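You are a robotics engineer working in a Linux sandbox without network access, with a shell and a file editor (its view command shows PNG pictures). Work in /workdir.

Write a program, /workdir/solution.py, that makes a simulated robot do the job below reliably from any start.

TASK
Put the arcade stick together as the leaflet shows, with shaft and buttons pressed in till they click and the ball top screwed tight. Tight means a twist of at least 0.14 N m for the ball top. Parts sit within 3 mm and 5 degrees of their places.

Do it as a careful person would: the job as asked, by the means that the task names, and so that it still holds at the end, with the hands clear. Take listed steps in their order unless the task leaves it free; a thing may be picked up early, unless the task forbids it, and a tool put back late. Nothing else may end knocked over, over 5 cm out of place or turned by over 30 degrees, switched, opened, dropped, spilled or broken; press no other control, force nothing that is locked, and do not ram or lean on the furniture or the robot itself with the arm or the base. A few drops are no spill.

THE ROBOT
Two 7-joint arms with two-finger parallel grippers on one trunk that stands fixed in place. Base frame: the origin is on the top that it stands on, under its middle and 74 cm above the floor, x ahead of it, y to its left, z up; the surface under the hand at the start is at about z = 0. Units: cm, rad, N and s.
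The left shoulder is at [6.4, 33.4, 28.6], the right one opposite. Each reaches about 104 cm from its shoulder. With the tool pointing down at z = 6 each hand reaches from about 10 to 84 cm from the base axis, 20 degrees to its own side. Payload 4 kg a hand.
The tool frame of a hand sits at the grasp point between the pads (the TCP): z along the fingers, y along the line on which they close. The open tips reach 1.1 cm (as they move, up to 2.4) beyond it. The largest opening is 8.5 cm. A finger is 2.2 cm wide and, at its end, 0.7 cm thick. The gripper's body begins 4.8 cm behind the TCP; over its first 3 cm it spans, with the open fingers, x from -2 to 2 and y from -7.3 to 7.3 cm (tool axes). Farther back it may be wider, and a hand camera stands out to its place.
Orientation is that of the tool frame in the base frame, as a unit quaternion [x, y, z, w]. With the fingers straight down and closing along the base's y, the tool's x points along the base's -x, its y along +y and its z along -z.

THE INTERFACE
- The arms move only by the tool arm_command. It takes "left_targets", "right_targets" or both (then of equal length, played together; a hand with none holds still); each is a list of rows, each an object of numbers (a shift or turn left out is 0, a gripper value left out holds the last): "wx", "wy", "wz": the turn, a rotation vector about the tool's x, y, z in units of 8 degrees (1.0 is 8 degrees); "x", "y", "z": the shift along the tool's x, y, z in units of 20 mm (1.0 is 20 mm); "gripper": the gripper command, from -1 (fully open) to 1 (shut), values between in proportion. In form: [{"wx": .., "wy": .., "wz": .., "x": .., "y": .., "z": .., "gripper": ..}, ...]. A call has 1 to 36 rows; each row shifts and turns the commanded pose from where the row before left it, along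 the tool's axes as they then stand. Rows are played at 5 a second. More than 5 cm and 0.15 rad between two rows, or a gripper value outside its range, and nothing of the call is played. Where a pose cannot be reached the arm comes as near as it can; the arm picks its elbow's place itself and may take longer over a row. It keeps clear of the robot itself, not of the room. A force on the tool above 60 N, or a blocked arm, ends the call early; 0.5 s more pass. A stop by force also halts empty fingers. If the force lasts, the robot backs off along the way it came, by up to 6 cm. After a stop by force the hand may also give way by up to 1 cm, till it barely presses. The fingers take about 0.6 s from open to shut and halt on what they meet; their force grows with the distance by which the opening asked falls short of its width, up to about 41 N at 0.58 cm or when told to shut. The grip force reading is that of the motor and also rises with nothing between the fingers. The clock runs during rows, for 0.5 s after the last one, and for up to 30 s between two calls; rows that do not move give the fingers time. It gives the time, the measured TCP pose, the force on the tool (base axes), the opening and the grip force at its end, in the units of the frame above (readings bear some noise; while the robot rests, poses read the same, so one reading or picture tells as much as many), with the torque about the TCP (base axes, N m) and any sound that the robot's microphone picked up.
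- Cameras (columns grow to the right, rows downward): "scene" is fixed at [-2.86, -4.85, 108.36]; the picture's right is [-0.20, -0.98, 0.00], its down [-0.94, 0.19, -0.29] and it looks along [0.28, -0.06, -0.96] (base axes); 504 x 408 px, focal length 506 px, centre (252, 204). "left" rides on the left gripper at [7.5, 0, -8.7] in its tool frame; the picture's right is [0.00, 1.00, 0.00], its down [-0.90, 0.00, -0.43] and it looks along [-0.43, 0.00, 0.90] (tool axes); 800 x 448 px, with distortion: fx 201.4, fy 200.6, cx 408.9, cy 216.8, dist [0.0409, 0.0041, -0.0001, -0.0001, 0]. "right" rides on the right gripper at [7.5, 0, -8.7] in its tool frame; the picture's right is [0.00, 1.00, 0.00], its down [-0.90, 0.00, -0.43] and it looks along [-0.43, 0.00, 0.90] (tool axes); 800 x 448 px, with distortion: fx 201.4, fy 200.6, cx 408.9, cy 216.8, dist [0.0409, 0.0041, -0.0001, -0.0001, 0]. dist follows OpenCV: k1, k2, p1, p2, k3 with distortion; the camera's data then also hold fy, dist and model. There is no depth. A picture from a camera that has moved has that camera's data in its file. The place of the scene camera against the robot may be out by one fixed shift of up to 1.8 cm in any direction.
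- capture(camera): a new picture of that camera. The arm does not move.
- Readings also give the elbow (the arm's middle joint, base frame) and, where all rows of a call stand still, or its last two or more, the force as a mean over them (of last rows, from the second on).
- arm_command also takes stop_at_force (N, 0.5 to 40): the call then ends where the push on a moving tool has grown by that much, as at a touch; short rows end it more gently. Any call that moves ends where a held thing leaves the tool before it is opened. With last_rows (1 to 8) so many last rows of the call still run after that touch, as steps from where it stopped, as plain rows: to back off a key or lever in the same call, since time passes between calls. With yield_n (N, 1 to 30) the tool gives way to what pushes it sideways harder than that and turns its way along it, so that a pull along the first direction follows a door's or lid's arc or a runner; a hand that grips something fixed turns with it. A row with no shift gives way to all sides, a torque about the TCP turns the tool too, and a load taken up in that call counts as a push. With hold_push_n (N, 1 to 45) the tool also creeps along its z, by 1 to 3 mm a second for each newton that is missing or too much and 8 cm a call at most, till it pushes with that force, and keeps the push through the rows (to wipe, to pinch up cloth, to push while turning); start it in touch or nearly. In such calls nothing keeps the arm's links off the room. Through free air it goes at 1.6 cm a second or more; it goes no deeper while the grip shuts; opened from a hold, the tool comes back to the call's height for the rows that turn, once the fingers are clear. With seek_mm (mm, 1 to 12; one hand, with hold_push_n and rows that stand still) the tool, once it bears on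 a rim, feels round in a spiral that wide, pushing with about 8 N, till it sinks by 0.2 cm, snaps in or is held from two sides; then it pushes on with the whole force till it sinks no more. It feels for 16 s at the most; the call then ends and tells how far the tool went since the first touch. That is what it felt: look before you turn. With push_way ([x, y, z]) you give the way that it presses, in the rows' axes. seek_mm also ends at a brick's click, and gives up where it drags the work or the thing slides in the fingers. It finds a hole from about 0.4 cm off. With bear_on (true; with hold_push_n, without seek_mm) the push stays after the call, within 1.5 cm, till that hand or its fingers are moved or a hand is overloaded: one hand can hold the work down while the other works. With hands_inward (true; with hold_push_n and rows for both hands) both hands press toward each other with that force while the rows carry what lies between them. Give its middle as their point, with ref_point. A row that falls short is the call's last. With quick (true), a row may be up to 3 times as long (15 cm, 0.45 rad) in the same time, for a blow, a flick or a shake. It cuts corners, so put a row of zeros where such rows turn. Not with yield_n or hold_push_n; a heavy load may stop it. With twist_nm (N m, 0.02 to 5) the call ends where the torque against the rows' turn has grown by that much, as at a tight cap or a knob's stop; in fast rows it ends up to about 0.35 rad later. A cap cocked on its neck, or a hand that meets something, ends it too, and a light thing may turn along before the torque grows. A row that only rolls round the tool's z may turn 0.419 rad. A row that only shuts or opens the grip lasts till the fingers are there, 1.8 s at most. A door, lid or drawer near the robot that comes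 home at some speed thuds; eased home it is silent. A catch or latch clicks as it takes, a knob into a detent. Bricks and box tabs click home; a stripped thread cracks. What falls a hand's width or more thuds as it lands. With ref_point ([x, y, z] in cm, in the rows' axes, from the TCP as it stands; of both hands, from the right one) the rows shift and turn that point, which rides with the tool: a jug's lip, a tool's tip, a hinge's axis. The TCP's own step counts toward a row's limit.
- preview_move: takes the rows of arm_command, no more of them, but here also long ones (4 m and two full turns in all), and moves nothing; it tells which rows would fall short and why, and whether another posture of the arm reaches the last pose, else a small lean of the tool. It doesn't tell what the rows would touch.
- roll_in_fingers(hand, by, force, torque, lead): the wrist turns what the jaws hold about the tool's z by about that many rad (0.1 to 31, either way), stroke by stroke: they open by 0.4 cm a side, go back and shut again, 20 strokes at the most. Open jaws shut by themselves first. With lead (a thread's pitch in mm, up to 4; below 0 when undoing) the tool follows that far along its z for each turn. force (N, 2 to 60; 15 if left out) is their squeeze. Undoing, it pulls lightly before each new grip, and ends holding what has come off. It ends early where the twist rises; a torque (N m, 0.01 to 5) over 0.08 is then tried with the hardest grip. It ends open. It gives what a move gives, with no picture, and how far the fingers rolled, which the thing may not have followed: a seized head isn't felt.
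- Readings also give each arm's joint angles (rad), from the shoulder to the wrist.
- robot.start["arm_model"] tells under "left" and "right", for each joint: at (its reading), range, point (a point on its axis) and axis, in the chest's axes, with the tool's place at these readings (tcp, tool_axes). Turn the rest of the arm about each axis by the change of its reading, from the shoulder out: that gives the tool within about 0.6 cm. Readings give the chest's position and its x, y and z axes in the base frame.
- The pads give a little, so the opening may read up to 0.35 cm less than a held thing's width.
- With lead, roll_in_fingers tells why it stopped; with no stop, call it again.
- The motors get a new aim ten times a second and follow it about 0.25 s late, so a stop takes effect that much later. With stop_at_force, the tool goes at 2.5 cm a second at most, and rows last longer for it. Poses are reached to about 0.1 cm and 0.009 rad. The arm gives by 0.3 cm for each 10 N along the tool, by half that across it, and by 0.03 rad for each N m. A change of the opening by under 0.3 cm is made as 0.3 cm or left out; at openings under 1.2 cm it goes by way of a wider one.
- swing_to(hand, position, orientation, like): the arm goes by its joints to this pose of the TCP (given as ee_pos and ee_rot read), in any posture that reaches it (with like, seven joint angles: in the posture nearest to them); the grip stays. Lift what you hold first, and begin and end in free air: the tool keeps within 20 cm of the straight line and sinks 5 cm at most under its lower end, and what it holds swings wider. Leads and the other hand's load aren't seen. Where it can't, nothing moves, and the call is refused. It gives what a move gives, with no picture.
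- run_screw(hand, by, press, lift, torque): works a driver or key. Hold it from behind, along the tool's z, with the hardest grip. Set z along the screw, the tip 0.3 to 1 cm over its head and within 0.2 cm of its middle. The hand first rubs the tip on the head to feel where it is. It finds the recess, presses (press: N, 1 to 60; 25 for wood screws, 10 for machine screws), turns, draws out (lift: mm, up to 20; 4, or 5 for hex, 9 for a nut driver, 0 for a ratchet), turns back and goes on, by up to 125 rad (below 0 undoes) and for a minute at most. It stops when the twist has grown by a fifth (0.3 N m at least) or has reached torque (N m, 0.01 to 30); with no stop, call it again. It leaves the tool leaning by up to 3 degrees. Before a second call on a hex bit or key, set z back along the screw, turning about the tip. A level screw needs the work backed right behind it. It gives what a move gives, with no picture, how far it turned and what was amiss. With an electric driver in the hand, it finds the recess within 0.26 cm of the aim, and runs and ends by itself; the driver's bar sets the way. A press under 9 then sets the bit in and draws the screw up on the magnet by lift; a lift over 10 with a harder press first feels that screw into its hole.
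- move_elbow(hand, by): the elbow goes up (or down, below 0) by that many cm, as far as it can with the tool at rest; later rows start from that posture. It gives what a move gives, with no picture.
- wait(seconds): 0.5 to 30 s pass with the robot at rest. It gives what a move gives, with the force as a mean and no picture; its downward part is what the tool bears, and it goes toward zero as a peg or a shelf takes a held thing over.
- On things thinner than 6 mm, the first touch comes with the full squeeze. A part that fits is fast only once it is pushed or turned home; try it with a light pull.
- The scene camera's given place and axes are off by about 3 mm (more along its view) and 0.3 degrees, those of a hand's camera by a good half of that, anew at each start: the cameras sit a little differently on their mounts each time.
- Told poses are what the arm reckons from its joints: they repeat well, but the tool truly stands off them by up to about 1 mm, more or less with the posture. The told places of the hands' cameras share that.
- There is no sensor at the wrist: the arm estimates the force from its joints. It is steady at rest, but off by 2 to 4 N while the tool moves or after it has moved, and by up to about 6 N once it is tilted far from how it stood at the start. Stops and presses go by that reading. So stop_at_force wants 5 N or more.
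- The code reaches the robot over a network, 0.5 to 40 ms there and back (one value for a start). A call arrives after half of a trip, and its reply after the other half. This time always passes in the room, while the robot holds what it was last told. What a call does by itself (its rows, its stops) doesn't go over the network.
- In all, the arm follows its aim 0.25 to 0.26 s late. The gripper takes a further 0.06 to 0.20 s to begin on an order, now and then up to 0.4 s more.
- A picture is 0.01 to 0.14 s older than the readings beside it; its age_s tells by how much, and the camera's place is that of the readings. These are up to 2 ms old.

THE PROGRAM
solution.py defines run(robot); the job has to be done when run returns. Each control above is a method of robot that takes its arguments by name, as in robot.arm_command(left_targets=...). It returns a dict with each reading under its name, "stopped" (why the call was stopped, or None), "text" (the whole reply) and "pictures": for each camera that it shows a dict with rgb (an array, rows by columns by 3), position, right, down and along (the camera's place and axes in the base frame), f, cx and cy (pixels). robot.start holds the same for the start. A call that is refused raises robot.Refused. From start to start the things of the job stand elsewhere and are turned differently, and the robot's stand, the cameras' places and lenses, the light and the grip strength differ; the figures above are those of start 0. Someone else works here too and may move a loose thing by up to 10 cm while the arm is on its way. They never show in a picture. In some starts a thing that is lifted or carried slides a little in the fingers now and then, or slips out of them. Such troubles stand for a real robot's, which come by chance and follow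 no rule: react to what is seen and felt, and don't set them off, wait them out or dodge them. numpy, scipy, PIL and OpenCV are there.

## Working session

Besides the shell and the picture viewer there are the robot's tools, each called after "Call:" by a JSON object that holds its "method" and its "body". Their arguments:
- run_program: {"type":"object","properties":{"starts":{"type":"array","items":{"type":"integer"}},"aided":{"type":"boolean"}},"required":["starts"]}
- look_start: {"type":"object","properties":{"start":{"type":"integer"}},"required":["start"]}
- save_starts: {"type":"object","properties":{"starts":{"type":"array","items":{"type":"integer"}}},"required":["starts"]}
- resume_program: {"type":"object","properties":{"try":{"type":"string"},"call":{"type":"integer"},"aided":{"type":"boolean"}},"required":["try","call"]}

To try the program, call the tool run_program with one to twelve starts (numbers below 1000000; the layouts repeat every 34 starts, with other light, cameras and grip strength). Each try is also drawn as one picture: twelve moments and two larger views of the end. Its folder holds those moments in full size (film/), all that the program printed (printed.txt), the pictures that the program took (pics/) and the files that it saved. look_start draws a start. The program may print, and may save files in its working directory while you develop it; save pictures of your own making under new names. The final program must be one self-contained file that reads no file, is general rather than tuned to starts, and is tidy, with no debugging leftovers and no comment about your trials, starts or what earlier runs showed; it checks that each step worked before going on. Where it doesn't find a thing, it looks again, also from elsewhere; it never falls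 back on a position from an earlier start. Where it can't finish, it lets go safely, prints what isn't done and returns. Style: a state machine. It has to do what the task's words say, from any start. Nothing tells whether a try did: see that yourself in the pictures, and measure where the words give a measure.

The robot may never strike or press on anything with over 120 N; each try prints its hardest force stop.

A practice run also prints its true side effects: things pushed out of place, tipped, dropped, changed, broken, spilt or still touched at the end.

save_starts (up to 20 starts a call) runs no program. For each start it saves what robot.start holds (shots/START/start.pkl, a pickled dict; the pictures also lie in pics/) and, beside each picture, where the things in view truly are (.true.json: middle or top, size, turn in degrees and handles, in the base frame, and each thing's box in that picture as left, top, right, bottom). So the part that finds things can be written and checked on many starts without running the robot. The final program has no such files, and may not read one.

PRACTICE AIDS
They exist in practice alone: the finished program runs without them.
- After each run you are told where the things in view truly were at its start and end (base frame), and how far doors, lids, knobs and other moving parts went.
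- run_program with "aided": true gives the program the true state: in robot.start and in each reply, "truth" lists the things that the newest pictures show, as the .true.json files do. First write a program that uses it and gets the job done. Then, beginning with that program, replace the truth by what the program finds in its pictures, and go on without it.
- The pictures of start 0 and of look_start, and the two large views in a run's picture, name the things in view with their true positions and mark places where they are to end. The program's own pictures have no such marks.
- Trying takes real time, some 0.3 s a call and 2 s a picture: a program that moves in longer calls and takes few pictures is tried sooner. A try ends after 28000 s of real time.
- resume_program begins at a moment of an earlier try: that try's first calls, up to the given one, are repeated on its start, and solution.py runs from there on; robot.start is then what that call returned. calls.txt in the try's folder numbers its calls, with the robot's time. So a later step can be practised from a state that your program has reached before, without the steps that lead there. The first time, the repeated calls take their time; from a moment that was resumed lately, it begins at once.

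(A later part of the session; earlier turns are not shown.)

```bash
cd /workdir; ls; wc -l src/*.py; awk 'length>120{print FILENAME": "FNR}' src/*.py; cat build.py; cat dev/ed.py
```

```text
build.py
dev
lay.png
m.png
m0.png
m1.png
m2.png
pics
runs
shots
solution.py
src
src_019
src_022
src_026
start0
truth.py
   103 src/10_head.py
   172 src/20_job.py
    95 src/30_view.py
   180 src/40_fixed.py
   299 src/50_parts.py
   307 src/60_scene.py
   208 src/70_plan.py
   170 src/80_arm.py
   587 src/90_machine.py
  2121 total
src/50_parts.py: 54
src/60_scene.py: 180
src/60_scene.py: 189
src/60_scene.py: 213
src/60_scene.py: 223
src/90_machine.py: 10
src/90_machine.py: 97
src/90_machine.py: 126
src/90_machine.py: 190
src/90_machine.py: 315
src/90_machine.py: 563
import glob,sys
def source(): return ''.join(open(f).read() for f in sorted(glob.glob('/workdir/src/*.py'))).rstrip()+'\n'
if __name__=='__main__':
    s=source(); open('/workdir/dev/prog.py','w').write(s)
    if len(sys.argv)>1:
        extra=''.join('\n\n'+open(f'/workdir/dev/{n}.py').read() for n in sys.argv[1:] if n!='final')
        open('/workdir/solution.py','w').write(s+extra)
def edit(p,*pairs):
    p='/workdir/'+p; s=open(p).read()
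    for a,b in pairs:
        assert s.count(a)==1,(p,a,s.count(a)); s=s.replace(a,b)
    open(p,'w').write(s)
def between(p,a,b,new):
    p='/workdir/'+p; s=open(p).read(); i=s.index(a); j=s.index(b,i+1); open(p,'w').write(s[:i]+new+s[j:])
```

```bash
cd /workdir; cat src/10_head.py src/20_job.py src/30_view.py
```

```text
"""Puts the arcade stick together as its leaflet shows.

The file runs from what is known to what is done: the job and its parts, the
hand cameras, finding things in pictures, planning grips and paths, driving an
arm, and last the state machine. Units are cm, rad and N, in the base frame.
"""
import re
from collections import Counter, namedtuple
from contextlib import suppress
from dataclasses import dataclass, replace
from enum import Enum, auto
from itertools import cycle, islice

import cv2
import numpy as np
from scipy.optimize import least_squares
from scipy.spatial.transform import Rotation

# ------------------------------------------------------------------ geometry

UP = np.array([0.0, 0.0, 1.0])
Pose = namedtuple("Pose", "p R")


def unit(v):
    return v / np.maximum(np.linalg.norm(v, axis=-1, keepdims=True), 1e-9)


def wrap(angle):
    return (angle + np.pi) % (2 * np.pi) - np.pi


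def angle_between(a, b):
    return np.arccos(np.clip(np.sum(a * b, -1), -1, 1))


def turn(vector):
    return Rotation.from_rotvec(vector).as_matrix()


def turn_between(a, b):
    return Rotation.from_matrix(a.R.T @ b.R).magnitude()


def axes_about(z, toward=(0.3, 0.5, 0.8)):
    """Right-handed axes with this z, and x as near to a direction as can be."""
    y = unit(np.cross(z, np.asarray(toward) + 1e-6))
    return np.c_[np.cross(y, z), y, z]


def tool_axes(yaw, pitch=0.0):
    """Fingers down and closing level; a positive pitch raises the camera."""
    c, s, cp, sp = np.broadcast_arrays(np.cos(yaw), np.sin(yaw), np.cos(pitch), np.sin(pitch))
    return np.stack([-c * cp, -s, -c * sp, -s * cp, c, -s * sp, sp, 0 * c, -cp], -1).reshape(*c.shape, 3, 3)


def yaw_pitch(R):
    return np.arctan2(-R[..., 0, 1], R[..., 1, 1]), np.arctan2(R[..., 2, 0], -R[..., 2, 2])


def raised(pose, height):
    return Pose(pose.p + height * UP, pose.R)


def carried(points, pose):
    """Where points of the tool frame are at a pose, or at each of a row of poses."""
    return points @ np.swapaxes(pose.R, -1, -2) + pose.p[..., None, :]


def grid(*axes):
    """All combinations of the given coordinates, one point to a row."""
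    return np.stack(np.meshgrid(*axes, indexing="ij"), -1).reshape(-1, len(axes)).astype(float)


def span(low, high, step):
    return np.linspace(low, high, int(np.ceil(abs(high - low) / step - 1e-9)) + 1)


def block(xs, ys, zs, step=1.5):
    """Points that fill a box."""
    return grid(span(*xs, step), span(*ys, step), span(*zs, step))


def circle(radius, count):
    a = np.arange(count) * 2 * np.pi / count
    return radius * np.c_[np.cos(a), np.sin(a), np.zeros(count)]


class Frame(namedtuple("Frame", "x y yaw")):
    """Where a flat-standing thing is: its own x runs right, its y to the back."""

    @property
    def R(self):
        c, s = np.cos(self.yaw), np.sin(self.yaw)
        return np.array([[c, -s, 0], [s, c, 0], [0, 0, 1]])

    def world(self, points):
        return np.asarray(points, float) @ self.R.T + (self.x, self.y, 0)

    def local(self, points):
        return (np.asarray(points, float) - (self.x, self.y, 0)) @ self.R


# ----------------------------------------------------- the job and its parts


@dataclass(frozen=True, eq=False, repr=False)
class Shape:
    """A round part, measured from the middle of its foot along its axis."""
    name: str
    profile: tuple      # outline from foot to top, as (radius, height)
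    grip: float         # height at which the pads take it
    width: float        # its width there
    bite: float         # how far the tips reach past that height
    slant: float        # most degrees between fingers and axis while it is put in
    bore: float = 0.0   # radius of the hole right through it
    floor: float = -99  # the tips have to stay above this height of the part
    play: float = 0.35  # how far the fingers' gap may differ from the width

    @property
    def height(self):
        return self.profile[-1][1]

    @property
    def radius(self):
        return max(r for r, _ in self.profile)


LARGE = Shape("large button", ((1.41, 0), (1.48, .14), (1.48, 2.02), (1.7, 2.02), (1.54, 2.31),
                               (1.12, 2.31), (1.12, 2.7), (0.98, 2.8)),
              grip=2.2, width=3.4, bite=1.15, slant=16)
SMALL = Shape("small button", ((1.11, 0), (1.18, .14), (1.18, 2.02), (1.4, 2.02), (1.24, 2.31),
                               (0.88, 2.31), (0.88, 2.7), (0.74, 2.8)),
              grip=2.2, width=2.8, bite=1.15, slant=16)
SHAFT = Shape("shaft", ((.33, 0), (.45, .2), (.45, 6.2), (.3, 6.2), (.3, 6.9)),
              grip=5.3, width=0.9, bite=1.1, slant=16)
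IN_HOLDER = replace(SHAFT, profile=((.98, 0), (.98, 1.55), (.47, 1.55), *SHAFT.profile[2:]))
SLEEVE = Shape("sleeve", ((.645, 0), (.645, 3.8)),
               grip=3.0, width=1.4, bite=0.9, slant=16, bore=0.5)
COLLAR = Shape("dust collar", ((1.89, 0), (1.89, .15), (1.11, .3), (1.11, 1.1)),
               grip=0.9, width=2.1, bite=0.45, slant=16, bore=0.8, floor=0.3)
BY_RIM = replace(COLLAR, grip=0.08, width=3.75, bite=0.55, slant=-99, floor=-99)
BALL = Shape("ball top", tuple((1.75 * np.sin(a), 1.65 - 1.75 * np.cos(a)) for a in np.linspace(0.34, np.pi, 12)),
             grip=1.65, width=3.5, bite=1.15, slant=1)
BALL_RIM = 1.71     # its gloss hides the last bit of its radius
PLAIN = ("black", "white")      # a spot of one of these may be a shade or glint of one that comes later

PANEL = 5.8                 # height of the case's panel
SUNK = (5.0, 4.3)           # how low a button may reach that lies askew in a hole
LEVER = (-9.2, -1.2)        # the shaft's socket on the panel
STUD = 10.55                # height of the top of the fitted shaft


@dataclass(frozen=True, eq=False)
class Step:
    """What goes where on the panel, and the heights of its foot on the way in."""
    shape: Shape
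    colour: str
    place: tuple
    mouth: float = PANEL            # where it meets what it goes into or onto
    entry: float = PANEL - 0.6      # how far the hand leads it
    caught: float = PANEL - 0.35    # from where on it can no longer be stray
    foot: float = 3.8               # where it ends


STEPS = (
    Step(SMALL, "white", (6.8, 6.8)), Step(SMALL, "black", (10.8, 6.8)),
    Step(LARGE, "red", (-1.2, -0.8)), Step(LARGE, "yellow", (2.9, 0.6)),
    Step(LARGE, "green", (7.0, 0.6)), Step(LARGE, "blue", (11.1, -0.1)),
    Step(LARGE, "green", (-1.2, -5.0)), Step(LARGE, "blue", (2.9, -3.6)),
    Step(LARGE, "red", (7.0, -3.6)), Step(LARGE, "yellow", (11.1, -4.3)),
    Step(SHAFT, "metal", LEVER, entry=4.4, caught=5.1, foot=3.65),
    Step(SLEEVE, "black", LEVER, mouth=STUD, entry=PANEL + 0.1, caught=7.0, foot=PANEL),
    Step(COLLAR, "black", LEVER, mouth=STUD, entry=PANEL + 0.1, caught=7.0, foot=PANEL),
    Step(BALL, "red", LEVER, mouth=STUD, entry=STUD - 0.45, caught=STUD + 0.25, foot=9.75))
HOLES = {step: 1.5 if step.shape is LARGE else 1.2 for step in STEPS if step.place != LEVER}

# The leaflet leans back on its stand. Its drawings, as (darkness, corners on the sheet).
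LEAFLET_LEAN = np.radians(30)
LEAFLET_TOP = 26.5
LEAFLET_INK = (
    (1.0, ((4.9, 1.6), (15.1, 1.6), (15.1, 8.4), (4.9, 8.4))),
    (1.0, ((-15.4, 4.2), (-7.2, 1.7), (-5, 6.7), (-13.3, 9.2))),
    (1.0, ((-19.4, 21.3), (-12.6, 19.3), (-11, 23.3), (-17.7, 25.2))),
    (0.5, ((0.8, 21.3), (7.4, 19.3), (9.1, 23.3), (2.5, 25.2))),
    (0.5, ((10.8, 21.3), (17.4, 19.3), (19.1, 23.3), (12.5, 25.2))),
    (0.4, ((-10, 19), (-3, 19), (-2.2, 22), (-10, 24.2))),
    (0.4, ((-17.5, 10), (-10, 10), (-10, 14), (-15.5, 15.4))),
    (0.4, ((-8.4, 10), (0, 10), (0, 14.5), (-5.6, 16))),
    (0.4, ((1.3, 10), (10, 10), (10, 15), (4.4, 16.6))),
    (0.4, ((12, 10), (20, 10), (20, 13.5), (14.3, 15))))

# The wooden board that holds the shaft, with its holder and pegs as (x, y, radius, top).
BOARD = (8.4, 5.45, 1.0)
HOLDER = (-5.6, 2.75, 0.95, 2.6)
PEGS = ((0.0, 2.75, 0.4, 2.1), (5.6, 2.0, 0.3, 1.7))


@dataclass(eq=False)
class Part:
    """A loose part. Until it has been seen from close by, its shape is a guess."""
    shape: Shape
    colour: str
    foot: np.ndarray
    axis: np.ndarray
    score: float = 0.0
    sure: bool = False

    @property
    def middle(self):
        return self.foot + self.axis * self.shape.height / 2

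    @property
    def in_holder(self):
        return self.shape is SHAFT and self.axis[2] > 0.99 and abs(self.foot[2] - BOARD[2]) < 0.3

    @property
    def on_panel(self):
        return self.middle[2] > PANEL - 0.8

    @property
    def pivot(self):
        return self.foot + self.axis * self.shape.grip

    def turned_to(self, axis):
        return replace(self, foot=self.pivot - axis * self.shape.grip, axis=axis)

    def reversed(self):
        return replace(self, foot=self.foot + self.axis * self.shape.height, axis=-self.axis)

    def lowered(self, by):
        return replace(self, foot=self.foot - by * self.axis)

    def rings(self):
        """Circles of points round the part, from its foot to its top."""
        return [self.foot + circle(r, 12) @ axes_about(self.axis).T + z * self.axis for r, z in self.shape.profile]

    def in_tool(self, pose):
        return replace(self, foot=(self.foot - pose.p) @ pose.R, axis=self.axis @ pose.R)

    def in_base(self, pose):
        return replace(self, foot=pose.p + pose.R @ self.foot, axis=pose.R @ self.axis)


def tip_reach(gap):
    """How far the fingertips reach past the TCP at an opening."""
    return 1.1 + 5.7 * (np.sqrt(1 - (gap / 11.4 - 0.105) ** 2) - 0.766)


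def finger_blocks(gap):
    """The pads, and the links behind them, as convex sets of points in the tool frame."""
    tip, half = tip_reach(gap), gap / 2
    pad = np.r_[block((-1.1, 1.1), (half, half + 0.8), (tip - 1, tip), 1.1),
                block((-1.1, 1.1), (half, half + 1.2), (tip - 3.8, tip - 2.4), 1.3)]
    link = np.r_[block((-1.4, 1.4), (half, half + 3), (tip - 5.3, tip - 4.3)),
                 block((-2, 2), (1.2, max(6.4, half + 3.1)), (-7.8, -5.4))]
    return [pad, pad * (1, -1, 1)], [link, link * (1, -1, 1)]


PALM = np.r_[block((-2, 2), (-3, 3), (-7, -5.4)), block((-3.8, 3.8), (-3.8, 3.8), (-10.5, -7), 1.9)]
HAND_BODY = np.r_[PALM, block((-5.6, 6.5), (-2, 2), (-12.2, -8.3), 2),
                  block((6.5, 10), (-1.5, 1.5), (-12, -8), 1.8),
                  block((3.5, 8.3), (-4.5, 4.5), (-17, -14), 2.3),
                  np.concatenate([circle(4.2, 12) + z * UP for z in span(-31, -9, 2.5)])]

# The robot's own fixtures on the table.
ARM_BASES = ((6.0, 33.0), (6.0, -33.0))
ARM_BASE_RADIUS = 4.8
MAST_FOOT = np.r_[circle(5.3, 16), circle(5.3, 16) + 4.6 * UP]
MAST_BRACKET = block((-12, 6), (-3.1, 3.1), (0, 11.2), 3)
MAST_AXIS = (0.65, -0.15)   # its x at z = 0, and how it leans
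MAST_POLE = block((-9, 1.2), (-2.1, 2.1), (11, 45), 2)
FURNITURE = 25.0            # how high things beside the table are taken to stand


# ------------------------------------------------------------------ pictures


class View:
    """One picture of a hand camera, and where that camera was."""

    def __init__(self, picture, tool, gap, mount, blinds=()):
        self.image = cv2.GaussianBlur(np.asarray(picture["rgb"], np.float32), (0, 0), 0.7)
        self.level = cv2.GaussianBlur(self.image.mean(2), (0, 0), 4) + 25
        self.focal = np.array([picture["f"], picture.get("fy", picture["f"])])
        self.centre = np.array([picture["cx"], picture["cy"]])
        self.dist = np.array(picture.get("dist", np.zeros(5)), float)
        self.told = Pose(np.array(picture["position"], float),
                         np.array([picture[k] for k in ("right", "down", "along")], float).T)
        self.tool = tool
        self.remount(mount)
        pads, links = finger_blocks(gap)
        hand = [carried(points, tool) for points in pads + links + [PALM]]
        self.clear = ~self.mask(hand + list(blinds), 2)
        self.clear[[0, 1, -2, -1]] = self.clear[:, [0, 1, -2, -1]] = False

    def remount(self, mount):
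        """Correct the told place of the camera by a small shift and turn."""
        self.eye = self.told.p + self.told.R @ mount[:3]
        self.axes = self.told.R @ turn(mount[3:])

    def project(self, points):
        q = (points - self.eye) @ self.axes
        xy = q[..., :2] / np.maximum(q[..., 2:], 1e-3)
        r2 = np.minimum((xy * xy).sum(-1, keepdims=True), 9)
        return xy * (1 + r2 * (self.dist[0] + r2 * self.dist[1])) * self.focal + self.centre

    def ray(self, pixel):
        bent = xy = (np.asarray(pixel, float) - self.centre) / self.focal
        for _ in range(12):
            r2 = (xy * xy).sum(-1, keepdims=True)
            xy = bent / (1 + r2 * (self.dist[0] + r2 * self.dist[1]))
        return unit(xy @ self.axes[:, :2].T + self.axes[:, 2])

    def on_level(self, pixel, z):
        ray = self.ray(pixel)
        return self.eye + ray * (z - self.eye[2]) / np.minimum(ray[..., 2:], -1e-3)

    def scale(self, points):
        """Pixels to the cm at these points."""
        return self.focal[0] / np.maximum((points - self.eye) @ self.axes[:, 2], 1e-3)

    @staticmethod
    def sample(layer, pixels):
        """Values of a picture at pixels given as rows x columns x 2; 0 outside it."""
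        where = np.clip(pixels, -1e4, 1e4).astype(np.float32)
        return cv2.remap(layer, where[..., 0], where[..., 1], cv2.INTER_LINEAR)

    def shows(self, pixels, clear=None):
        clear = self.clear if clear is None else clear
        i = np.clip(np.rint(pixels), 0, np.array(clear.shape[::-1]) - 1).astype(int)
        return clear[i[..., 1], i[..., 0]]

    def mask(self, solids, grow):
        """The pixels that convex solids cover."""
        covered = np.zeros(self.image.shape[:2], np.uint8)
        for points in solids:
            q = (points - self.eye) @ self.axes
            ahead = points[q[:, 2] > 0.2 * np.linalg.norm(q, axis=1)]
            if len(ahead) > 2:
                cv2.fillConvexPoly(covered, cv2.convexHull(self.project(ahead).astype(np.int32)), 1)
        return cv2.dilate(covered, np.ones((2 * grow + 1, 2 * grow + 1), np.uint8)) > 0

    def normals(self, points, tangents):
        """Pixels of points on an edge, and the edge's normals in the picture."""
        pixels = self.project(points)
        along = unit(self.project(points + 0.01 * tangents) - pixels)
        return pixels, along[..., ::-1] * (1, -1)

    def edges(self, pixels, normals, reach, brightening=False):
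        """Seek the nearest clear edge along each normal: its offset, and whether there is one."""
        t = np.arange(-reach - 1.5, reach + 1.6, 0.5)
        where = pixels[:, None] + t[:, None] * normals[:, None]
        values = self.sample(self.image, where)
        if brightening:
            dark = values.min(2)
            slope = dark[:, 2:] - dark[:, :-2]
        else:
            slope = np.sqrt(((values[:, 2:] - values[:, :-2]) ** 2).mean(2))
        slope /= self.sample(self.level, pixels[:, None]) + 1e-3
        before, here, after = slope[:, :-2], slope[:, 1:-1], slope[:, 2:]
        t = t[2:-2]
        peak = (here >= before) & (here > after) & (here > 0.022) & self.shows(where[:, 2:-2])
        best = np.argmax(peak * np.sqrt(np.abs(here)) * np.exp(-0.5 * (t / reach) ** 2), 1)
        row = np.arange(len(pixels))
        a, b, c = before[row, best], here[row, best], after[row, best]
        offset = t[best] + 0.25 * np.clip((a - c) / np.minimum(a - 2 * b + c, -1e-6), -1, 1)
        return offset, peak[row, best] & self.shows(pixels)
```

```bash
cd /workdir; cat src/70_plan.py
```

```text
# -------------------------------------------------- planning grips and paths

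UPPER_ARM, FOREARM, WRIST_TO_TCP = 42.08, 31.43, 31.0
SHOULDERS = {"left": np.array([*ARM_BASES[0], 28.6]), "right": np.array([*ARM_BASES[1], 28.6])}
YAWS = np.radians(np.arange(0, 360, 15))
PITCHES = np.radians(np.arange(-50, 61, 5))
LOOK_HEIGHT = 10.0      # of the first look at a part, over the pose that grips it
CAMERA = np.array([7.5, 0.0, -8.7])     # in the tool frame
STEEP = 0.42            # seen from nearer to straight above than this, a large button looks like the ball

Grip = namedtuple("Grip", "cost hand pose opening part")
Placing = namedtuple("Placing", "cost pose")


def from_other_arm(hand, pose):
    return np.linalg.norm((pose.p - SHOULDERS[hand] * (1, -1, 1))[..., :2], axis=-1)


def strain(hand, pose, most_twist=2.7):
    """How near poses bring an arm to the ends of its joints; beyond 1 they are out of reach."""
    wrist = pose.p - WRIST_TO_TCP * pose.R[..., 2] - SHOULDERS[hand]
    distance, outward = np.linalg.norm(wrist, axis=-1), unit(wrist * (1, 1, 0))
    at_wrist = (distance ** 2 + FOREARM ** 2 - UPPER_ARM ** 2) / (2 * distance * FOREARM)
    slope = (np.arcsin(wrist[..., 2] / distance) - np.arccos(np.clip(at_wrist, -1, 1)))[..., None]
    forearm = outward * np.cos(slope) + UP * np.sin(slope)
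    hinge = unit(np.cross(forearm, pose.R[..., 2]))
    elbow = wrist - FOREARM * forearm
    links = SHOULDERS[hand] + np.array([0.7 * elbow] + [elbow + t * (wrist - elbow) for t in span(0, 1, 0.2)])
    from_mast = np.hypot(links[..., 0] - MAST_AXIS[0] - MAST_AXIS[1] * links[..., 2], links[..., 1]).min(0)
    return np.max([np.abs(distance - 48.5) / 23, 9.5 / from_mast, 13.5 / from_other_arm(hand, pose),
                   -np.sign(SHOULDERS[hand][1]) * pose.p[..., 1] / 29,
                   np.abs(np.arctan2(outward[..., 1], outward[..., 0])) / 2.6,
                   np.abs(angle_between(forearm, pose.R[..., 2]) - 1.08) / 0.86,
                   angle_between(hinge, np.cross(UP, outward)) / 1.3,
                   angle_between(hinge, -pose.R[..., 1]) / most_twist], 0)


def hand_points(*gaps):
    """The pads and the rest of the hand at some openings."""
    pads, links = zip(*map(finger_blocks, gaps))
    return np.concatenate(sum(pads, [])), np.concatenate(sum(links, [HAND_BODY]))


def pose_costs(hand, poses, gaps, heights, most_twist=2.7):
    """How awkward and how cramped each of a row of poses is; infinite where it won't do."""
    worst = np.maximum(strain(hand, poses, most_twist), strain(hand, raised(poses, LOOK_HEIGHT), most_twist))
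    costs = np.where(worst < 1, 1.2 * worst ** 4, np.inf)
    costs += 0.3 * np.maximum(22 - from_other_arm(hand, poses), 0)
    pads, rest = hand_points(*gaps)
    for points, margin, room, cost in ((pads, 0.2, 0.15, np.inf), (rest, 0.8, 0.4, np.inf), (pads, 0.6, 0.15, 2.0),
                                       (pads, 1.2, 0.15, 0.6), (rest, 2.0, 0.8, 1.0)):
        left = np.flatnonzero(np.isfinite(costs))
        costs[left[heights.room(carried(points, Pose(poses.p[left], poses.R[left])), margin) < room]] += cost
    for pose in heights.shunned:
        alike = np.einsum("nij,ij->n", poses.R, pose.R) > 1 + 2 * np.cos(0.5)
        costs += (np.linalg.norm((poses.p - pose.p)[:, :2], axis=1) < 8) * (2 + 30 * alike)
    return costs


def slant(axis):
    """The pitch of the tool at which a held part with this axis stands upright."""
    return np.arctan2(axis[..., 0], -axis[..., 2])


def askew(axis):
    """How far from upright a held part with this axis stays when the hand tilts as far as it can."""
    return angle_between(tool_axes(0, np.clip(slant(axis), PITCHES[0], PITCHES[-1])) @ axis, UP)


def guises(part):
    """The forms in which a part may be taken, in groups; the last resort is to haul it elsewhere as a mere lump."""
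    if part.shape is SLEEVE and part.axis[2] < 0.5:     # both its ends are alike
        yield [part, part.reversed()]
    elif part.shape is COLLAR and part.axis[2] < 0.5:
        yield [part, replace(part, shape=BY_RIM)]
    else:
        yield [part]
    if abs(part.axis[2]) < 0.99 and part.shape is not BALL:
        half = sag(part.shape, part.axis) + part.middle[2] - part.foot[2]
        lump = Shape("lump", ((0.4, 0), (0.4, 2 * half)), grip=half, width=3.6, bite=0.8, slant=-99, play=3.0)
        yield [replace(part, shape=lump, foot=part.middle - half * UP, axis=UP)]


def sight_costs(part, poses, heights):
    """How badly a part shows to the camera of a hand that hovers over each of these poses."""
    sights = carried(CAMERA[None], raised(poses, 5)) - part.middle
    hidden = heights.room(part.middle + span(0.15, 0.6, 0.05)[:, None] * sights, 0) < 0
    unclear = (part.colour == "red" and part.shape is LARGE) * (angle_between(unit(sights[:, 0]), UP) < STEEP)
    return 3 * hidden + 1.5 * unclear


def grips(hand, part, heights):
    """All the ways in which a hand can take a part, closing level and across its axis."""
    shape, lean = part.shape, angle_between(part.axis, UP)
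    heading, level = np.arctan2(part.axis[1], part.axis[0]), min(lean, np.pi - lean) < 0.05
    turns = [grid(YAWS, PITCHES)] * bool(level or shape is BALL)
    turns += [grid([heading], np.r_[PITCHES, lean]), grid([heading + np.pi], np.r_[PITCHES, -lean])] * (not level)
    yaws, pitches = np.concatenate(turns).T
    R, tip, found = tool_axes(yaws, pitches), tip_reach(shape.width), []
    for aside, bite, extra in ((0, shape.bite, 0), (0, 0.8, 1.0), (0, 0.55, 1.6), (0, 0.3, 2.2),
                               (0.75, 0.3, 2.7), (0.88, 0.17, 4.5)):
        if bite > shape.bite:
            continue
        touch = np.c_[-aside * np.sign(pitches), 0 * pitches, tip - bite + 0 * pitches]
        poses = Pose(part.pivot - np.einsum("nij,nj->ni", R, touch), R)
        tips = (carried(hand_points(shape.width)[0], poses) - part.foot) @ part.axis
        unfit = (tips.min(1) < shape.floor) | (np.abs(pitches) < 0.15 * aside) | (np.abs(pitches) > 1.1)
        extra = extra + sight_costs(part, poses, heights) + 3 * np.abs(pitches) + (np.abs(pitches) > 0.05)
        for slack, tight in ((2.2, 0), (1.2, 1.2), (0.7, 3)):
            costs = pose_costs(hand, poses, (shape.width, shape.width + slack), heights)
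            costs += np.where(unfit, np.inf, extra + tight)
            found += [Grip(costs[k], hand, Pose(poses.p[k], R[k]), shape.width + slack, part)
                      for k in np.flatnonzero(np.isfinite(costs))]
    return found


def release_gap(shape):
    return shape.width + 0.9


def placing(hand, load, feet, pitch, heights, now=None, most_twist=2.7, again=None):
    """The best pose of this pitch that brings the foot of a held part to one of some places.

    Given a further turn and a pitch as "again", it prefers places where the part can be taken anew like that.
    """
    yaws = np.tile(YAWS if now is None else np.r_[YAWS, yaw_pitch(now.R)[0]], len(feet))
    R, gaps = tool_axes(yaws, pitch), (load.shape.width, release_gap(load.shape))
    poses = Pose(np.repeat(feet, len(yaws) // len(feet), 0) - R @ load.foot, R)
    costs = pose_costs(hand, poses, gaps, heights, most_twist)
    if now is not None:
        costs += effort(hand, now, poses)
    if again is not None and np.isfinite(costs).any():
        next_R = tool_axes(yaws + again[0], again[1])
        next_poses = Pose(poses.p + (R - next_R) @ load.pivot + UP, next_R)
        costs += np.minimum(pose_costs(hand, next_poses, gaps, heights), 5)
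    best = np.argmin(costs)
    return Placing(costs[best], Pose(poses.p[best], R[best]))


def polar(hand, pose):
    """A pose as the wrist's distance and bearing from the shoulder, the height, the twist and the pitch."""
    wrist = pose.p - WRIST_TO_TCP * pose.R[..., 2] - SHOULDERS[hand]
    yaw, pitch = yaw_pitch(pose.R)
    bearing = np.arctan2(wrist[..., 1], wrist[..., 0])
    return np.stack([np.hypot(wrist[..., 0], wrist[..., 1]), bearing, pose.p[..., 2],
                     wrap(yaw - bearing - np.pi), pitch], -1)


def effort(hand, start, goals):
    """A cost for the way from one pose to others, with a little extra for any turn at all."""
    change = np.abs(polar(hand, goals) - polar(hand, start))
    return change @ (0.01, 0.4, 0, 0.3, 0.3) + 0.3 * (change[..., 3:].sum(-1) > 0.12)


def line(start, goal):
    """A straight leg of a path, as a function from shares of the way to poses."""
    twist = Rotation.from_matrix(start.R.T @ goal.R).as_rotvec()
    return lambda t: Pose(start.p + t[:, None] * (goal.p - start.p), start.R @ turn(t[:, None] * twist))


def sweep(hand, start, goal, level=0.0, bulge=0.0):
    """A leg that takes the wrist round the shoulder, no lower than a level, and spares the last joint's stop."""
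    a, b = polar(hand, start), polar(hand, goal)

    def leg(t):
        radius, bearing, z, twist, pitch = (a + t[:, None] * (b - a)).T
        R, z = tool_axes(twist + bearing + np.pi, pitch), np.maximum(z, level)
        rise = z + WRIST_TO_TCP * np.cos(pitch) - SHOULDERS[hand][2]
        radius = np.maximum(radius + bulge * np.sin(np.pi * t), np.sqrt(np.maximum(25 ** 2 - rise ** 2, 0)))
        wrist = SHOULDERS[hand] + np.c_[radius * np.cos(bearing), radius * np.sin(bearing), rise]
        return Pose(wrist + WRIST_TO_TCP * R[..., 2], R)
    return leg


def route(hand, start, goal, body, heights):
    """Legs that go up, across and down, keeping a body of points clear; None where there is no way."""
    t, ways = span(0, 1, 1 / 80), []
    for margin, bulge in grid((1.6, 0.8, 0), (0, 5, -5, 10, -10, 16)):
        if ways and bulge == 0:
            break
        poses = sweep(hand, start, goal, 0, bulge)(t)
        points = carried(body, poses)
        room = np.minimum(heights.room(points, margin), points[..., 2].min(1) - heights.loose)
        level = np.max(poses.p[:, 2] + 1.6 - room)
        across = sweep(hand, start, goal, level, bulge)
        poses = across(t)
        if level < 42:
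            ways.append((max(strain(hand, poses).max(), 1.05), across, poses))
            if ways[-1][0] == 1.05:
                break
    if not ways:
        return None
    _, across, poses = min(ways, key=lambda way: way[0])
    return [line(start, Pose(poses.p[0], poses.R[0])), across, line(Pose(poses.p[-1], poses.R[-1]), goal)]


def paced(leg, step):
    """The poses of a leg, one to a row and at most a step apart; it begins and ends gently."""
    t = span(0, 1, 1 / 80)
    poses = leg(t)
    turns = Rotation.from_matrix(np.swapaxes(poses.R[:-1], 1, 2) @ poses.R[1:]).magnitude()
    rows = np.r_[0, np.cumsum(np.maximum(np.linalg.norm(np.diff(poses.p, axis=0), axis=1) / step, turns / 0.13))]
    if rows[-1] < 0.1:
        return [Pose(poses.p[-1], poses.R[-1])] * bool(rows[-1] > 1e-3)
    paces = np.r_[0.45, np.ones(int(np.ceil(max(rows[-1] - 0.9, 0)))), 0.45]
    return [Pose(*pose) for pose in zip(*leg(np.interp(np.cumsum(paces) / paces.sum() * rows[-1], rows, t)))]
```

```bash
cd /workdir; cat src/80_arm.py; sed -n 1,250p src/90_machine.py
```

```text
# ------------------------------------------------------------ driving an arm

ROW_KEYS = ("x", "y", "z", "wx", "wy", "wz")
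GIVE = 0.06     # how far an arm gives for each newton
HOME_JOINTS = [-0.2, 0.3, 0.0, 1.45, 0.0, 1.45, 1.8]
HOME_HEIGHT = 34.0


class Dropped(Exception):
    """The held part has left the fingers."""


class Blocked(Exception):
    """A move has met something, or falls short."""


class Stuck(Exception):
    """The job can't be taken any further."""


def rows_through(poses):
    """The rows that lead from the first of some poses through the others."""
    changes = [np.r_[(b.p - a.p) @ a.R / 2, Rotation.from_matrix(a.R.T @ b.R).as_rotvec() / np.radians(8)]
               for a, b in zip(poses, poses[1:])]
    return [dict(zip(ROW_KEYS, change.tolist())) for change in changes or [np.zeros(6)]]


class Link:
    """The robot, with its newest readings and the clicks it has heard."""

    def __init__(self, robot):
        self.robot, self.readings, self.clicks = robot, robot.start, 0

    def call(self, control, **arguments):
        self.readings = getattr(self.robot, control)(**arguments)
        self.clicks += any(sound in str(self.readings.get("heard")) for sound in ("snap", "click"))
        return self.readings

    def play(self, rows, **options):
        """Play rows, given for each hand that is to move. Tells whether they ran to their end."""
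        count = max(map(len, rows.values()))
        rows = {hand: some + [{"x": 0.0}] * (count - len(some)) for hand, some in rows.items()}
        for first in range(0, count, 36):
            targets = {f"{hand}_targets": some[first:first + 36] for hand, some in rows.items()}
            if self.call("arm_command", **targets, **options)["stopped"]:
                return False
        return True


class Arm:
    """One arm with its gripper and its camera."""

    def __init__(self, link, hand):
        self.link, self.hand = link, hand
        self.side = 1 if hand == "left" else -1
        self.home = Pose(np.array([47.0, 42.0 * self.side, HOME_HEIGHT]), tool_axes(self.side * np.pi / 2))
        self.aim = self.pose        # the commanded pose, from which rows are reckoned
        self.goal = self.aim        # where it last set out for
        self.shunned = []           # goals that it didn't get to, within the present step
        self.mount = np.zeros(6)    # how the camera sits off its told place
        self.calibrated = False
        self.ground = None          # the table's tint in this camera
        self.load = None            # the held part, in the tool frame

    def read(self, name):
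        return self.link.readings[f"{self.hand}_{name}"]

    @property
    def pose(self):
        return Pose(np.array(self.read("ee_pos"), float), Rotation.from_quat(self.read("ee_rot")).as_matrix())

    @property
    def gap(self):
        return max(float(self.read("finger_gap")), 0.0)

    def swivelled(self, most):
        return abs(self.read("joint angles")[2]) > most

    def look(self):
        picture = self.link.robot.capture(camera=self.hand)["pictures"][self.hand]
        return View(picture, self.pose, self.gap, self.mount)

    def rows(self, legs, step):
        """The rows that lead along some legs. The aim moves on to their end."""
        poses = [self.aim] + [pose for leg in legs for pose in paced(leg, step)]
        self.aim = poses[-1]
        return rows_through(poses)

    def in_reach(self, legs):
        """Ask the robot whether the arm would get to the end of some legs, clear of the robot itself."""
        poses = [self.aim] + [pose for leg in legs for pose in paced(leg, 4.5)]
        rows = rows_through([poses[k] for k in np.unique(np.linspace(0, len(poses) - 1, 37).round().astype(int))])
        reply = self.link.robot.preview_move(**{f"{self.hand}_targets": rows})
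        which, _, why = reply.get(f"{self.hand} hand would fall short", "").partition("(")
        return "would meet" not in why and str(len(rows)) not in re.findall(r"\d+", which)

    def reckon(self):
        """Believe the readings where they differ from the aim by more than the arm's own scatter."""
        pose = self.pose
        self.aim = Pose(np.where(np.abs(pose.p - self.aim.p) > 0.13, pose.p, self.aim.p),
                        pose.R if turn_between(pose, self.aim) > 0.011 else self.aim.R)

    def play(self, rows, gap=None, **options):
        """Play rows, opening or shutting to a gap on the way. Tells whether they ran to their end."""
        if gap is not None:
            rows[min(2, len(rows) - 1)]["gripper"] = float(np.clip(1 - gap / 4.25, -1, 1))
        ended = self.link.play({self.hand: rows}, **options)
        self.reckon()
        if self.load is not None and (self.gap < 0.4 or "left the tool" in str(self.link.readings["stopped"])):
            raise Dropped
        return ended

    def follow(self, rows, goal, gap=None):
        """Play rows through free air."""
        self.goal = goal
        if (not self.play(rows, gap) or np.linalg.norm(self.pose.p - goal.p) > 1.5
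                or np.linalg.norm(self.read("contact_force")) > 16):
            raise Blocked

    def move(self, goal, step=2.5, gap=None):
        self.follow(self.rows([line(self.aim, goal)], step), goal, gap)

    def travel(self, goal, heights, gap=None, then=None):
        """Go to a pose over everything on the table, if it and the pose that is to follow are in reach."""
        self.goal = goal
        body = [*hand_points(self.gap, self.gap if gap is None else gap), *(self.load.rings() if self.load else ())]
        legs = route(self.hand, self.aim, goal, np.concatenate(body), heights)
        if legs is None or not self.in_reach(legs + [line(goal, then or goal)]):
            raise Blocked
        self.follow(self.rows(legs[:-1], 4.5) + self.rows(legs[-1:], 3.0), goal, gap)
        if self.load is None and self.swivelled(0.7):
            self.link.call("move_elbow", hand=self.hand, by=15)
            self.reckon()

    def settle(self, goal, tolerance):
        """Nudge the aim till the readings lie within a tolerance of a pose, sideways."""
        for _ in range(3):
            error = (goal.p - self.pose.p) * (1, 1, 0)
            if np.abs(error).max() < tolerance:
                break
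            self.aim = Pose(goal.p - 0.8 * error + (self.aim.p - goal.p) * UP, self.aim.R)
            self.move(Pose(self.aim.p + 0.8 * error, self.aim.R), 0.5)

    def feel_to(self, z, force, step=0.5):
        """Go straight down or up to a height, but stop at a touch. Tells whether it got there untouched."""
        return self.play(self.rows([line(self.aim, raised(self.aim, z - self.aim.p[2]))], step), stop_at_force=force)

    def push(self, force, roll=0.0, **options):
        """Press straight down with a force, maybe rolling the tool. The aim stays as much deeper as the arm gives."""
        way = (-UP @ self.aim.R).tolist()
        rows = self.rows([], 1) * 3 + self.rows([line(self.aim, Pose(self.aim.p, self.aim.R @ turn((0, 0, roll))))], 1)
        self.play(rows, hold_push_n=force, push_way=way, **options)
        self.aim = raised(self.aim, -GIVE * max(self.read("contact_force")[2], 0))

    def set_gap(self, gap):
        self.play(self.rows([], 1), gap)

    def swing_home(self):
        """Rise over everything and go to the resting pose by the joints, which also untangles the elbow."""
        if self.aim.p[2] < HOME_HEIGHT - 1:
            self.play(self.rows([line(self.aim, raised(self.aim, HOME_HEIGHT - self.aim.p[2]))], 3.0))
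        try:
            self.link.call("swing_to", hand=self.hand, position=self.home.p.tolist(),
                           orientation=Rotation.from_matrix(self.home.R).as_quat().tolist(), like=HOME_JOINTS)
        except self.link.robot.Refused:
            return
        self.aim = self.home
        self.reckon()


# --------------------------------------------------------- the state machine

# Rounds of poses to look from, as (x, y, yaw in degrees) of the left and of the right hand.
SURVEYS = (
    (((47, 42, 90), (47, -42, -90)), ((34, 12, 90), (30, -44, -90)),
     ((16, 17, 60), (16, -20, -60)), ((30, 44, 90), (34, -14, -90))),
    (((50, 46, 140), (46, -52, -150)), ((46, 6, 100), (24, -50, -150)),
     ((22, 12, 130), (22, -16, -130)), ((24, 46, 150), (46, -16, -100))))
# Sideways shifts, in the tool frame, for one try after another to put a part in.
NUDGES = np.array([(0, 0, 0), (0, 0, 0), (.12, 0, 0), (-.12, 0, 0), (0, .12, 0), (0, -.12, 0), (.25, 0, 0), (-.25, 0, 0)])
MOST_MISSES = 3     # after more, the part is set down and the panel is looked over


class State(Enum):
    """Each state is carried out by the method of its name, which gives the next one."""
    START = auto()
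    SURVEY = auto()
    CHOOSE = auto()
    INSPECT = auto()
    SEEK_HOLE = auto()
    AIM = auto()
    GRASP = auto()
    SET_DOWN = auto()
    CARRY = auto()
    ALIGN = auto()
    INSERT = auto()
    PRESS = auto()
    THREAD = auto()
    SCREW = auto()
    CHECK = auto()
    RECOVER = auto()
    LOST = auto()
    SEEK = auto()
    FINISH = auto()
    GIVE_UP = auto()
    DONE = auto()


class Assembly:
    """Takes the leaflet's steps one by one."""

    def __init__(self, robot):
        self.link = Link(robot)
        self.arms = {hand: Arm(self.link, hand) for hand in SHOULDERS}
        self.scene = Scene()
        self.arm = self.arms["left"]    # the arm at work; the other one rests
        self.part = None                # the part that is being fetched
        self.views = []                 # pictures of it
        self.grip = None
        self.aim_at = None              # the pose that takes the held part into its place
        self.misses = 0                 # tries in vain to put the held part in
        self.surveys = cycle(SURVEYS)
        self.visits = Counter()         # of each state, within the present step

    def run(self):
        state = State.START
        while state is not State.DONE:
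            state = self.enter(state)

    def enter(self, state):
        self.visits[state] += 1
        try:
            if self.visits[state] > (6 if state is State.SURVEY else 24):
                raise Stuck(f"too many tries to {state.name.lower()}")
            return getattr(self, state.name.lower())()
        except Blocked:
            self.arm.shunned.append(self.arm.goal)
            return State.RECOVER
        except Dropped:
            return State.LOST
        except (Stuck, self.link.robot.Refused) as reason:
            print(f"Stopping: {reason}")
            return State.DONE if state is State.GIVE_UP else State.GIVE_UP

    # ---- planning

    @property
    def step(self):
        return STEPS[len(self.scene.fitted)]

    def heights(self, hand=None, without=()):
        """The obstacles for a hand, with the other one at rest."""
        hand = hand or self.arm.hand
        idle = self.arms["right" if hand == "left" else "left"]
        return Heights(self.scene, idle.home, without, self.arms[hand].shunned)

    def heights_at_entry(self, hand):
        """The obstacles for putting a part in. The lever stands between the fingers, so it is none."""
        return self.heights(hand, [self.part] + [step for step in STEPS if step.place == self.step.place])

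    def plan_entry(self, hand, load, heights, now=None):
        """The pose that puts a held part in, or None if it sits too much askew for that."""
        pitch = slant(load.axis)
        most = 60 if load.shape is SHAFT and pitch < 0 else load.shape.slant    # so slanted, the shaft shows well
        if angle_between(load.axis, -UP) > np.radians(most + (0 if now is None else 3)):
            return None
        found = placing(hand, load, [self.scene.entry(self.step)], pitch, heights, now, 1.5 if load.shape is BALL else 2.7)
        return found if np.isfinite(found.cost) else None

    def plan_grip(self, part, hands):
        return next(filter(None, (self.best_grip(ways, hands) for ways in guises(part))), None)

    def best_grip(self, ways, hands):
        """The best grip from which a part can be put in; failing that, one from which it can be set down anew."""
        best = []
        for hand in hands:
            heights, at_entry = self.heights(hand, [self.part]), self.heights_at_entry(hand)
            now, entries, options = self.arms[hand].pose, {}, []
            for grip in (grip for way in ways for grip in grips(hand, way, heights)):
                load = grip.part.in_tool(grip.pose)
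                key = (load.shape, *np.round(np.r_[load.foot, load.axis], 2))
                if key not in entries:
                    entry = self.plan_entry(hand, load, at_entry)
                    left = askew(load.axis)
                    entries[key] = entry.cost if entry else 9 + 2 * abs(slant(load.axis)) + 9 * left + 6 * (left > 0.1)
                options.append(grip._replace(cost=grip.cost + entries[key] + 0.8 * (hand != self.arm.hand)))
            options = [grip._replace(cost=grip.cost + effort(hand, now, grip.pose))
                       for grip in sorted(options, key=lambda grip: grip.cost)[:150]]
            for grip in sorted(options, key=lambda grip: grip.cost)[:6]:
                if route(hand, now, raised(grip.pose, LOOK_HEIGHT), np.concatenate(hand_points(grip.opening)), heights):
                    best.append(grip)
                    break
        return min(best, key=lambda grip: grip.cost, default=None)

    def plan_set_down(self, heights):
        """A pose that stands the held part on a free place, as upright as the hand can. A slanted shaft is laid flat."""
        arm, spots, upright = self.arm, self.scene.free_spots(heights), slant(self.arm.load.axis)
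        spots = spots[np.abs(np.linalg.norm(spots[:, :2] - SHOULDERS[arm.hand][:2], axis=1) - 38) < 18]
        spots, flat = spots[::len(spots) // 50 + 1], arm.load.shape is SHAFT and abs(upright) > 0.3
        wanted = upright - flat * np.copysign(np.pi / 2, upright)
        pitches = np.r_[PITCHES, np.clip(wanted, PITCHES[0], PITCHES[-1])]
        for pitch in sorted(pitches, key=lambda pitch: abs(wrap(pitch - wanted))) if len(spots) else ():
            axis = tool_axes(0, pitch) @ arm.load.axis
            again = (np.pi * (upright > 0), 0.55) if flat else (0, 0 if axis[2] > 0.95 else -0.7 * np.sign(pitch))
            feet = spots + sag(arm.load.shape, axis) * UP
            found = placing(arm.hand, arm.load, feet, pitch, heights, arm.pose, again=again)
            if np.isfinite(found.cost):
                return found.pose
        raise Stuck("there is no place to set the part down")

    # ---- looking

    def over_panel(self, twist, z):
        """A pose from which the hand at work sees the panel."""
        middle = self.scene.case.world((3, 0, 0))
        bearing = np.arctan2(*(middle - SHOULDERS[self.arm.hand])[1::-1])
        return Pose(middle + z * UP, tool_axes(bearing + np.pi + twist * self.arm.side))

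    def panel_views(self):
        """Pictures of the panel at three turns of the wrist."""
        heights, views = self.heights(), []
        for twist, z in ((-2.0, 21), (-0.9, max(14, heights.loose + 5)), (0.3, 18)):
            with suppress(Blocked):
                self.arm.travel(self.over_panel(twist, z), heights, 8.5)
            views.append(self.arm.look())
        return views

    def calibrate(self):
        """Learn how the camera sits on the hand."""
        arm, scene, views = self.arm, self.scene, self.panel_views()
        case, _, met = fit_case(views, scene.case, scene.fitted, (10, 6, 3))
        if met < 0.3:
            case = find_case(views, scene.fitted) or case
        case, mount, met = fit_case(views, case, scene.fitted, (4, 2.5, 1.5), arm.mount)
        if met > 0.6:
            scene.case, arm.mount, arm.calibrated = case, mount, True

    def refit_case(self, view, part):
        """Bring the case's place up to date from a picture in which a part may hide some of it."""
        scene = self.scene
        case, _, met = fit_case([view], scene.case, scene.fitted, (5, 3, 2, 1.5), blinds=[np.concatenate(part.rings())])
        found = met > (0.65 if self.visits[State.ALIGN] < 2 else 0.4)
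        if found:
            scene.case = case
        return found

    def note_new_parts(self, view):
        """Add the parts that a picture shows where none was known."""
        clear = view.clear & ~view.mask(self.scene.blinds(), 2)
        known = self.scene.parts
        known += [part for part in parts_in_view(view, clear, self.arm.ground, self.scene, known) if part.score > 0.4]

    def make_out(self, guess, reach):
        """What the latest pictures show where a part is thought to be."""
        if guess.in_holder:
            return find_shaft(self.views, guess.middle, reach)
        if guess.shape is SHAFT:
            return find_fallen_shaft(self.views, self.arm.ground, self.scene, guess)
        near, view = guess.middle, self.views[-1]
        shapes, levels = [self.step.shape] if guess.on_panel else self.scene.shapes(guess.colour), self.scene.levels(near)
        if len(self.views) > 1 and {LARGE, BALL} == set(shapes) and angle_between(unit(view.eye - near), UP) > STEEP:
            shapes = [identify([view], near, guess.colour, shapes, levels, reach).shape]
        return identify(self.views, near, guess.colour, shapes, levels, reach)

    def look_at_part(self):
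        """Take another picture of the part. Tells whether it is still there, and is the one that is wanted."""
        scene, guess, wanted, view = self.scene, self.part, self.step.shape, self.arm.look()
        view.clear &= ~scene.misleading(view, guess)
        self.views = self.views[-1:] + [view]
        first = len(self.views) == 1
        scene.parts.remove(guess)
        part = self.make_out(guess, 1.5 if first else 0.6)
        if part.score < 0.5 and not first:      # the earlier picture may be wrong, or out of date
            self.views = [view]
            part = best_of([part, self.make_out(guess, 2.0)])
        found = bool(part.score > (0.5 if guess.on_panel else 0.4))
        alike = first and {part.shape, wanted} == {LARGE, BALL}    # as they are from high above
        part = replace(part, shape=wanted, axis=UP) if alike else replace(part, sure=found)
        if found and part.shape is wanted is BALL:
            part = part.turned_to(self.ball_axis(part))
        self.part = part
        scene.parts += [part] * found
        if first or not found:
            self.note_new_parts(view)
        if found and part.shape is wanted:
            return True
        self.arm.shunned.append(self.grip.pose)     # the next look at this place is to be from elsewhere
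        return False

    def note_hole(self, views, ball):
        hole = find_hole(views, ball)
        if hole is not None:
            self.scene.ball_axis = -hole

    def ball_axis(self, ball):
        """How the ball is turned. If that isn't known, it is taken to lie on its side, and so gets turned over."""
        self.note_hole(self.views, ball)
        if self.scene.ball_axis is not None:
            return self.scene.ball_axis
        return turn(0.8 * self.visits[State.SET_DOWN] * UP) @ unit((ball.foot - SHOULDERS[self.arm.hand]) * (1, 1, 0))

    # ---- moving

    def go_home(self, arm):
        if np.linalg.norm(arm.pose.p - arm.home.p) > 1:
            try:
                arm.travel(arm.home, self.heights(arm.hand))
            except Blocked:
                arm.swing_home()

    def work_with(self, hand):
        """Rest the other arm, and see to it that this one's camera is calibrated."""
        self.arm = self.arms[hand]
        for arm in self.arms.values():
            if arm is not self.arm:
                self.go_home(arm)
        if not self.arm.calibrated:
            self.calibrate()

    def let_go(self):
```

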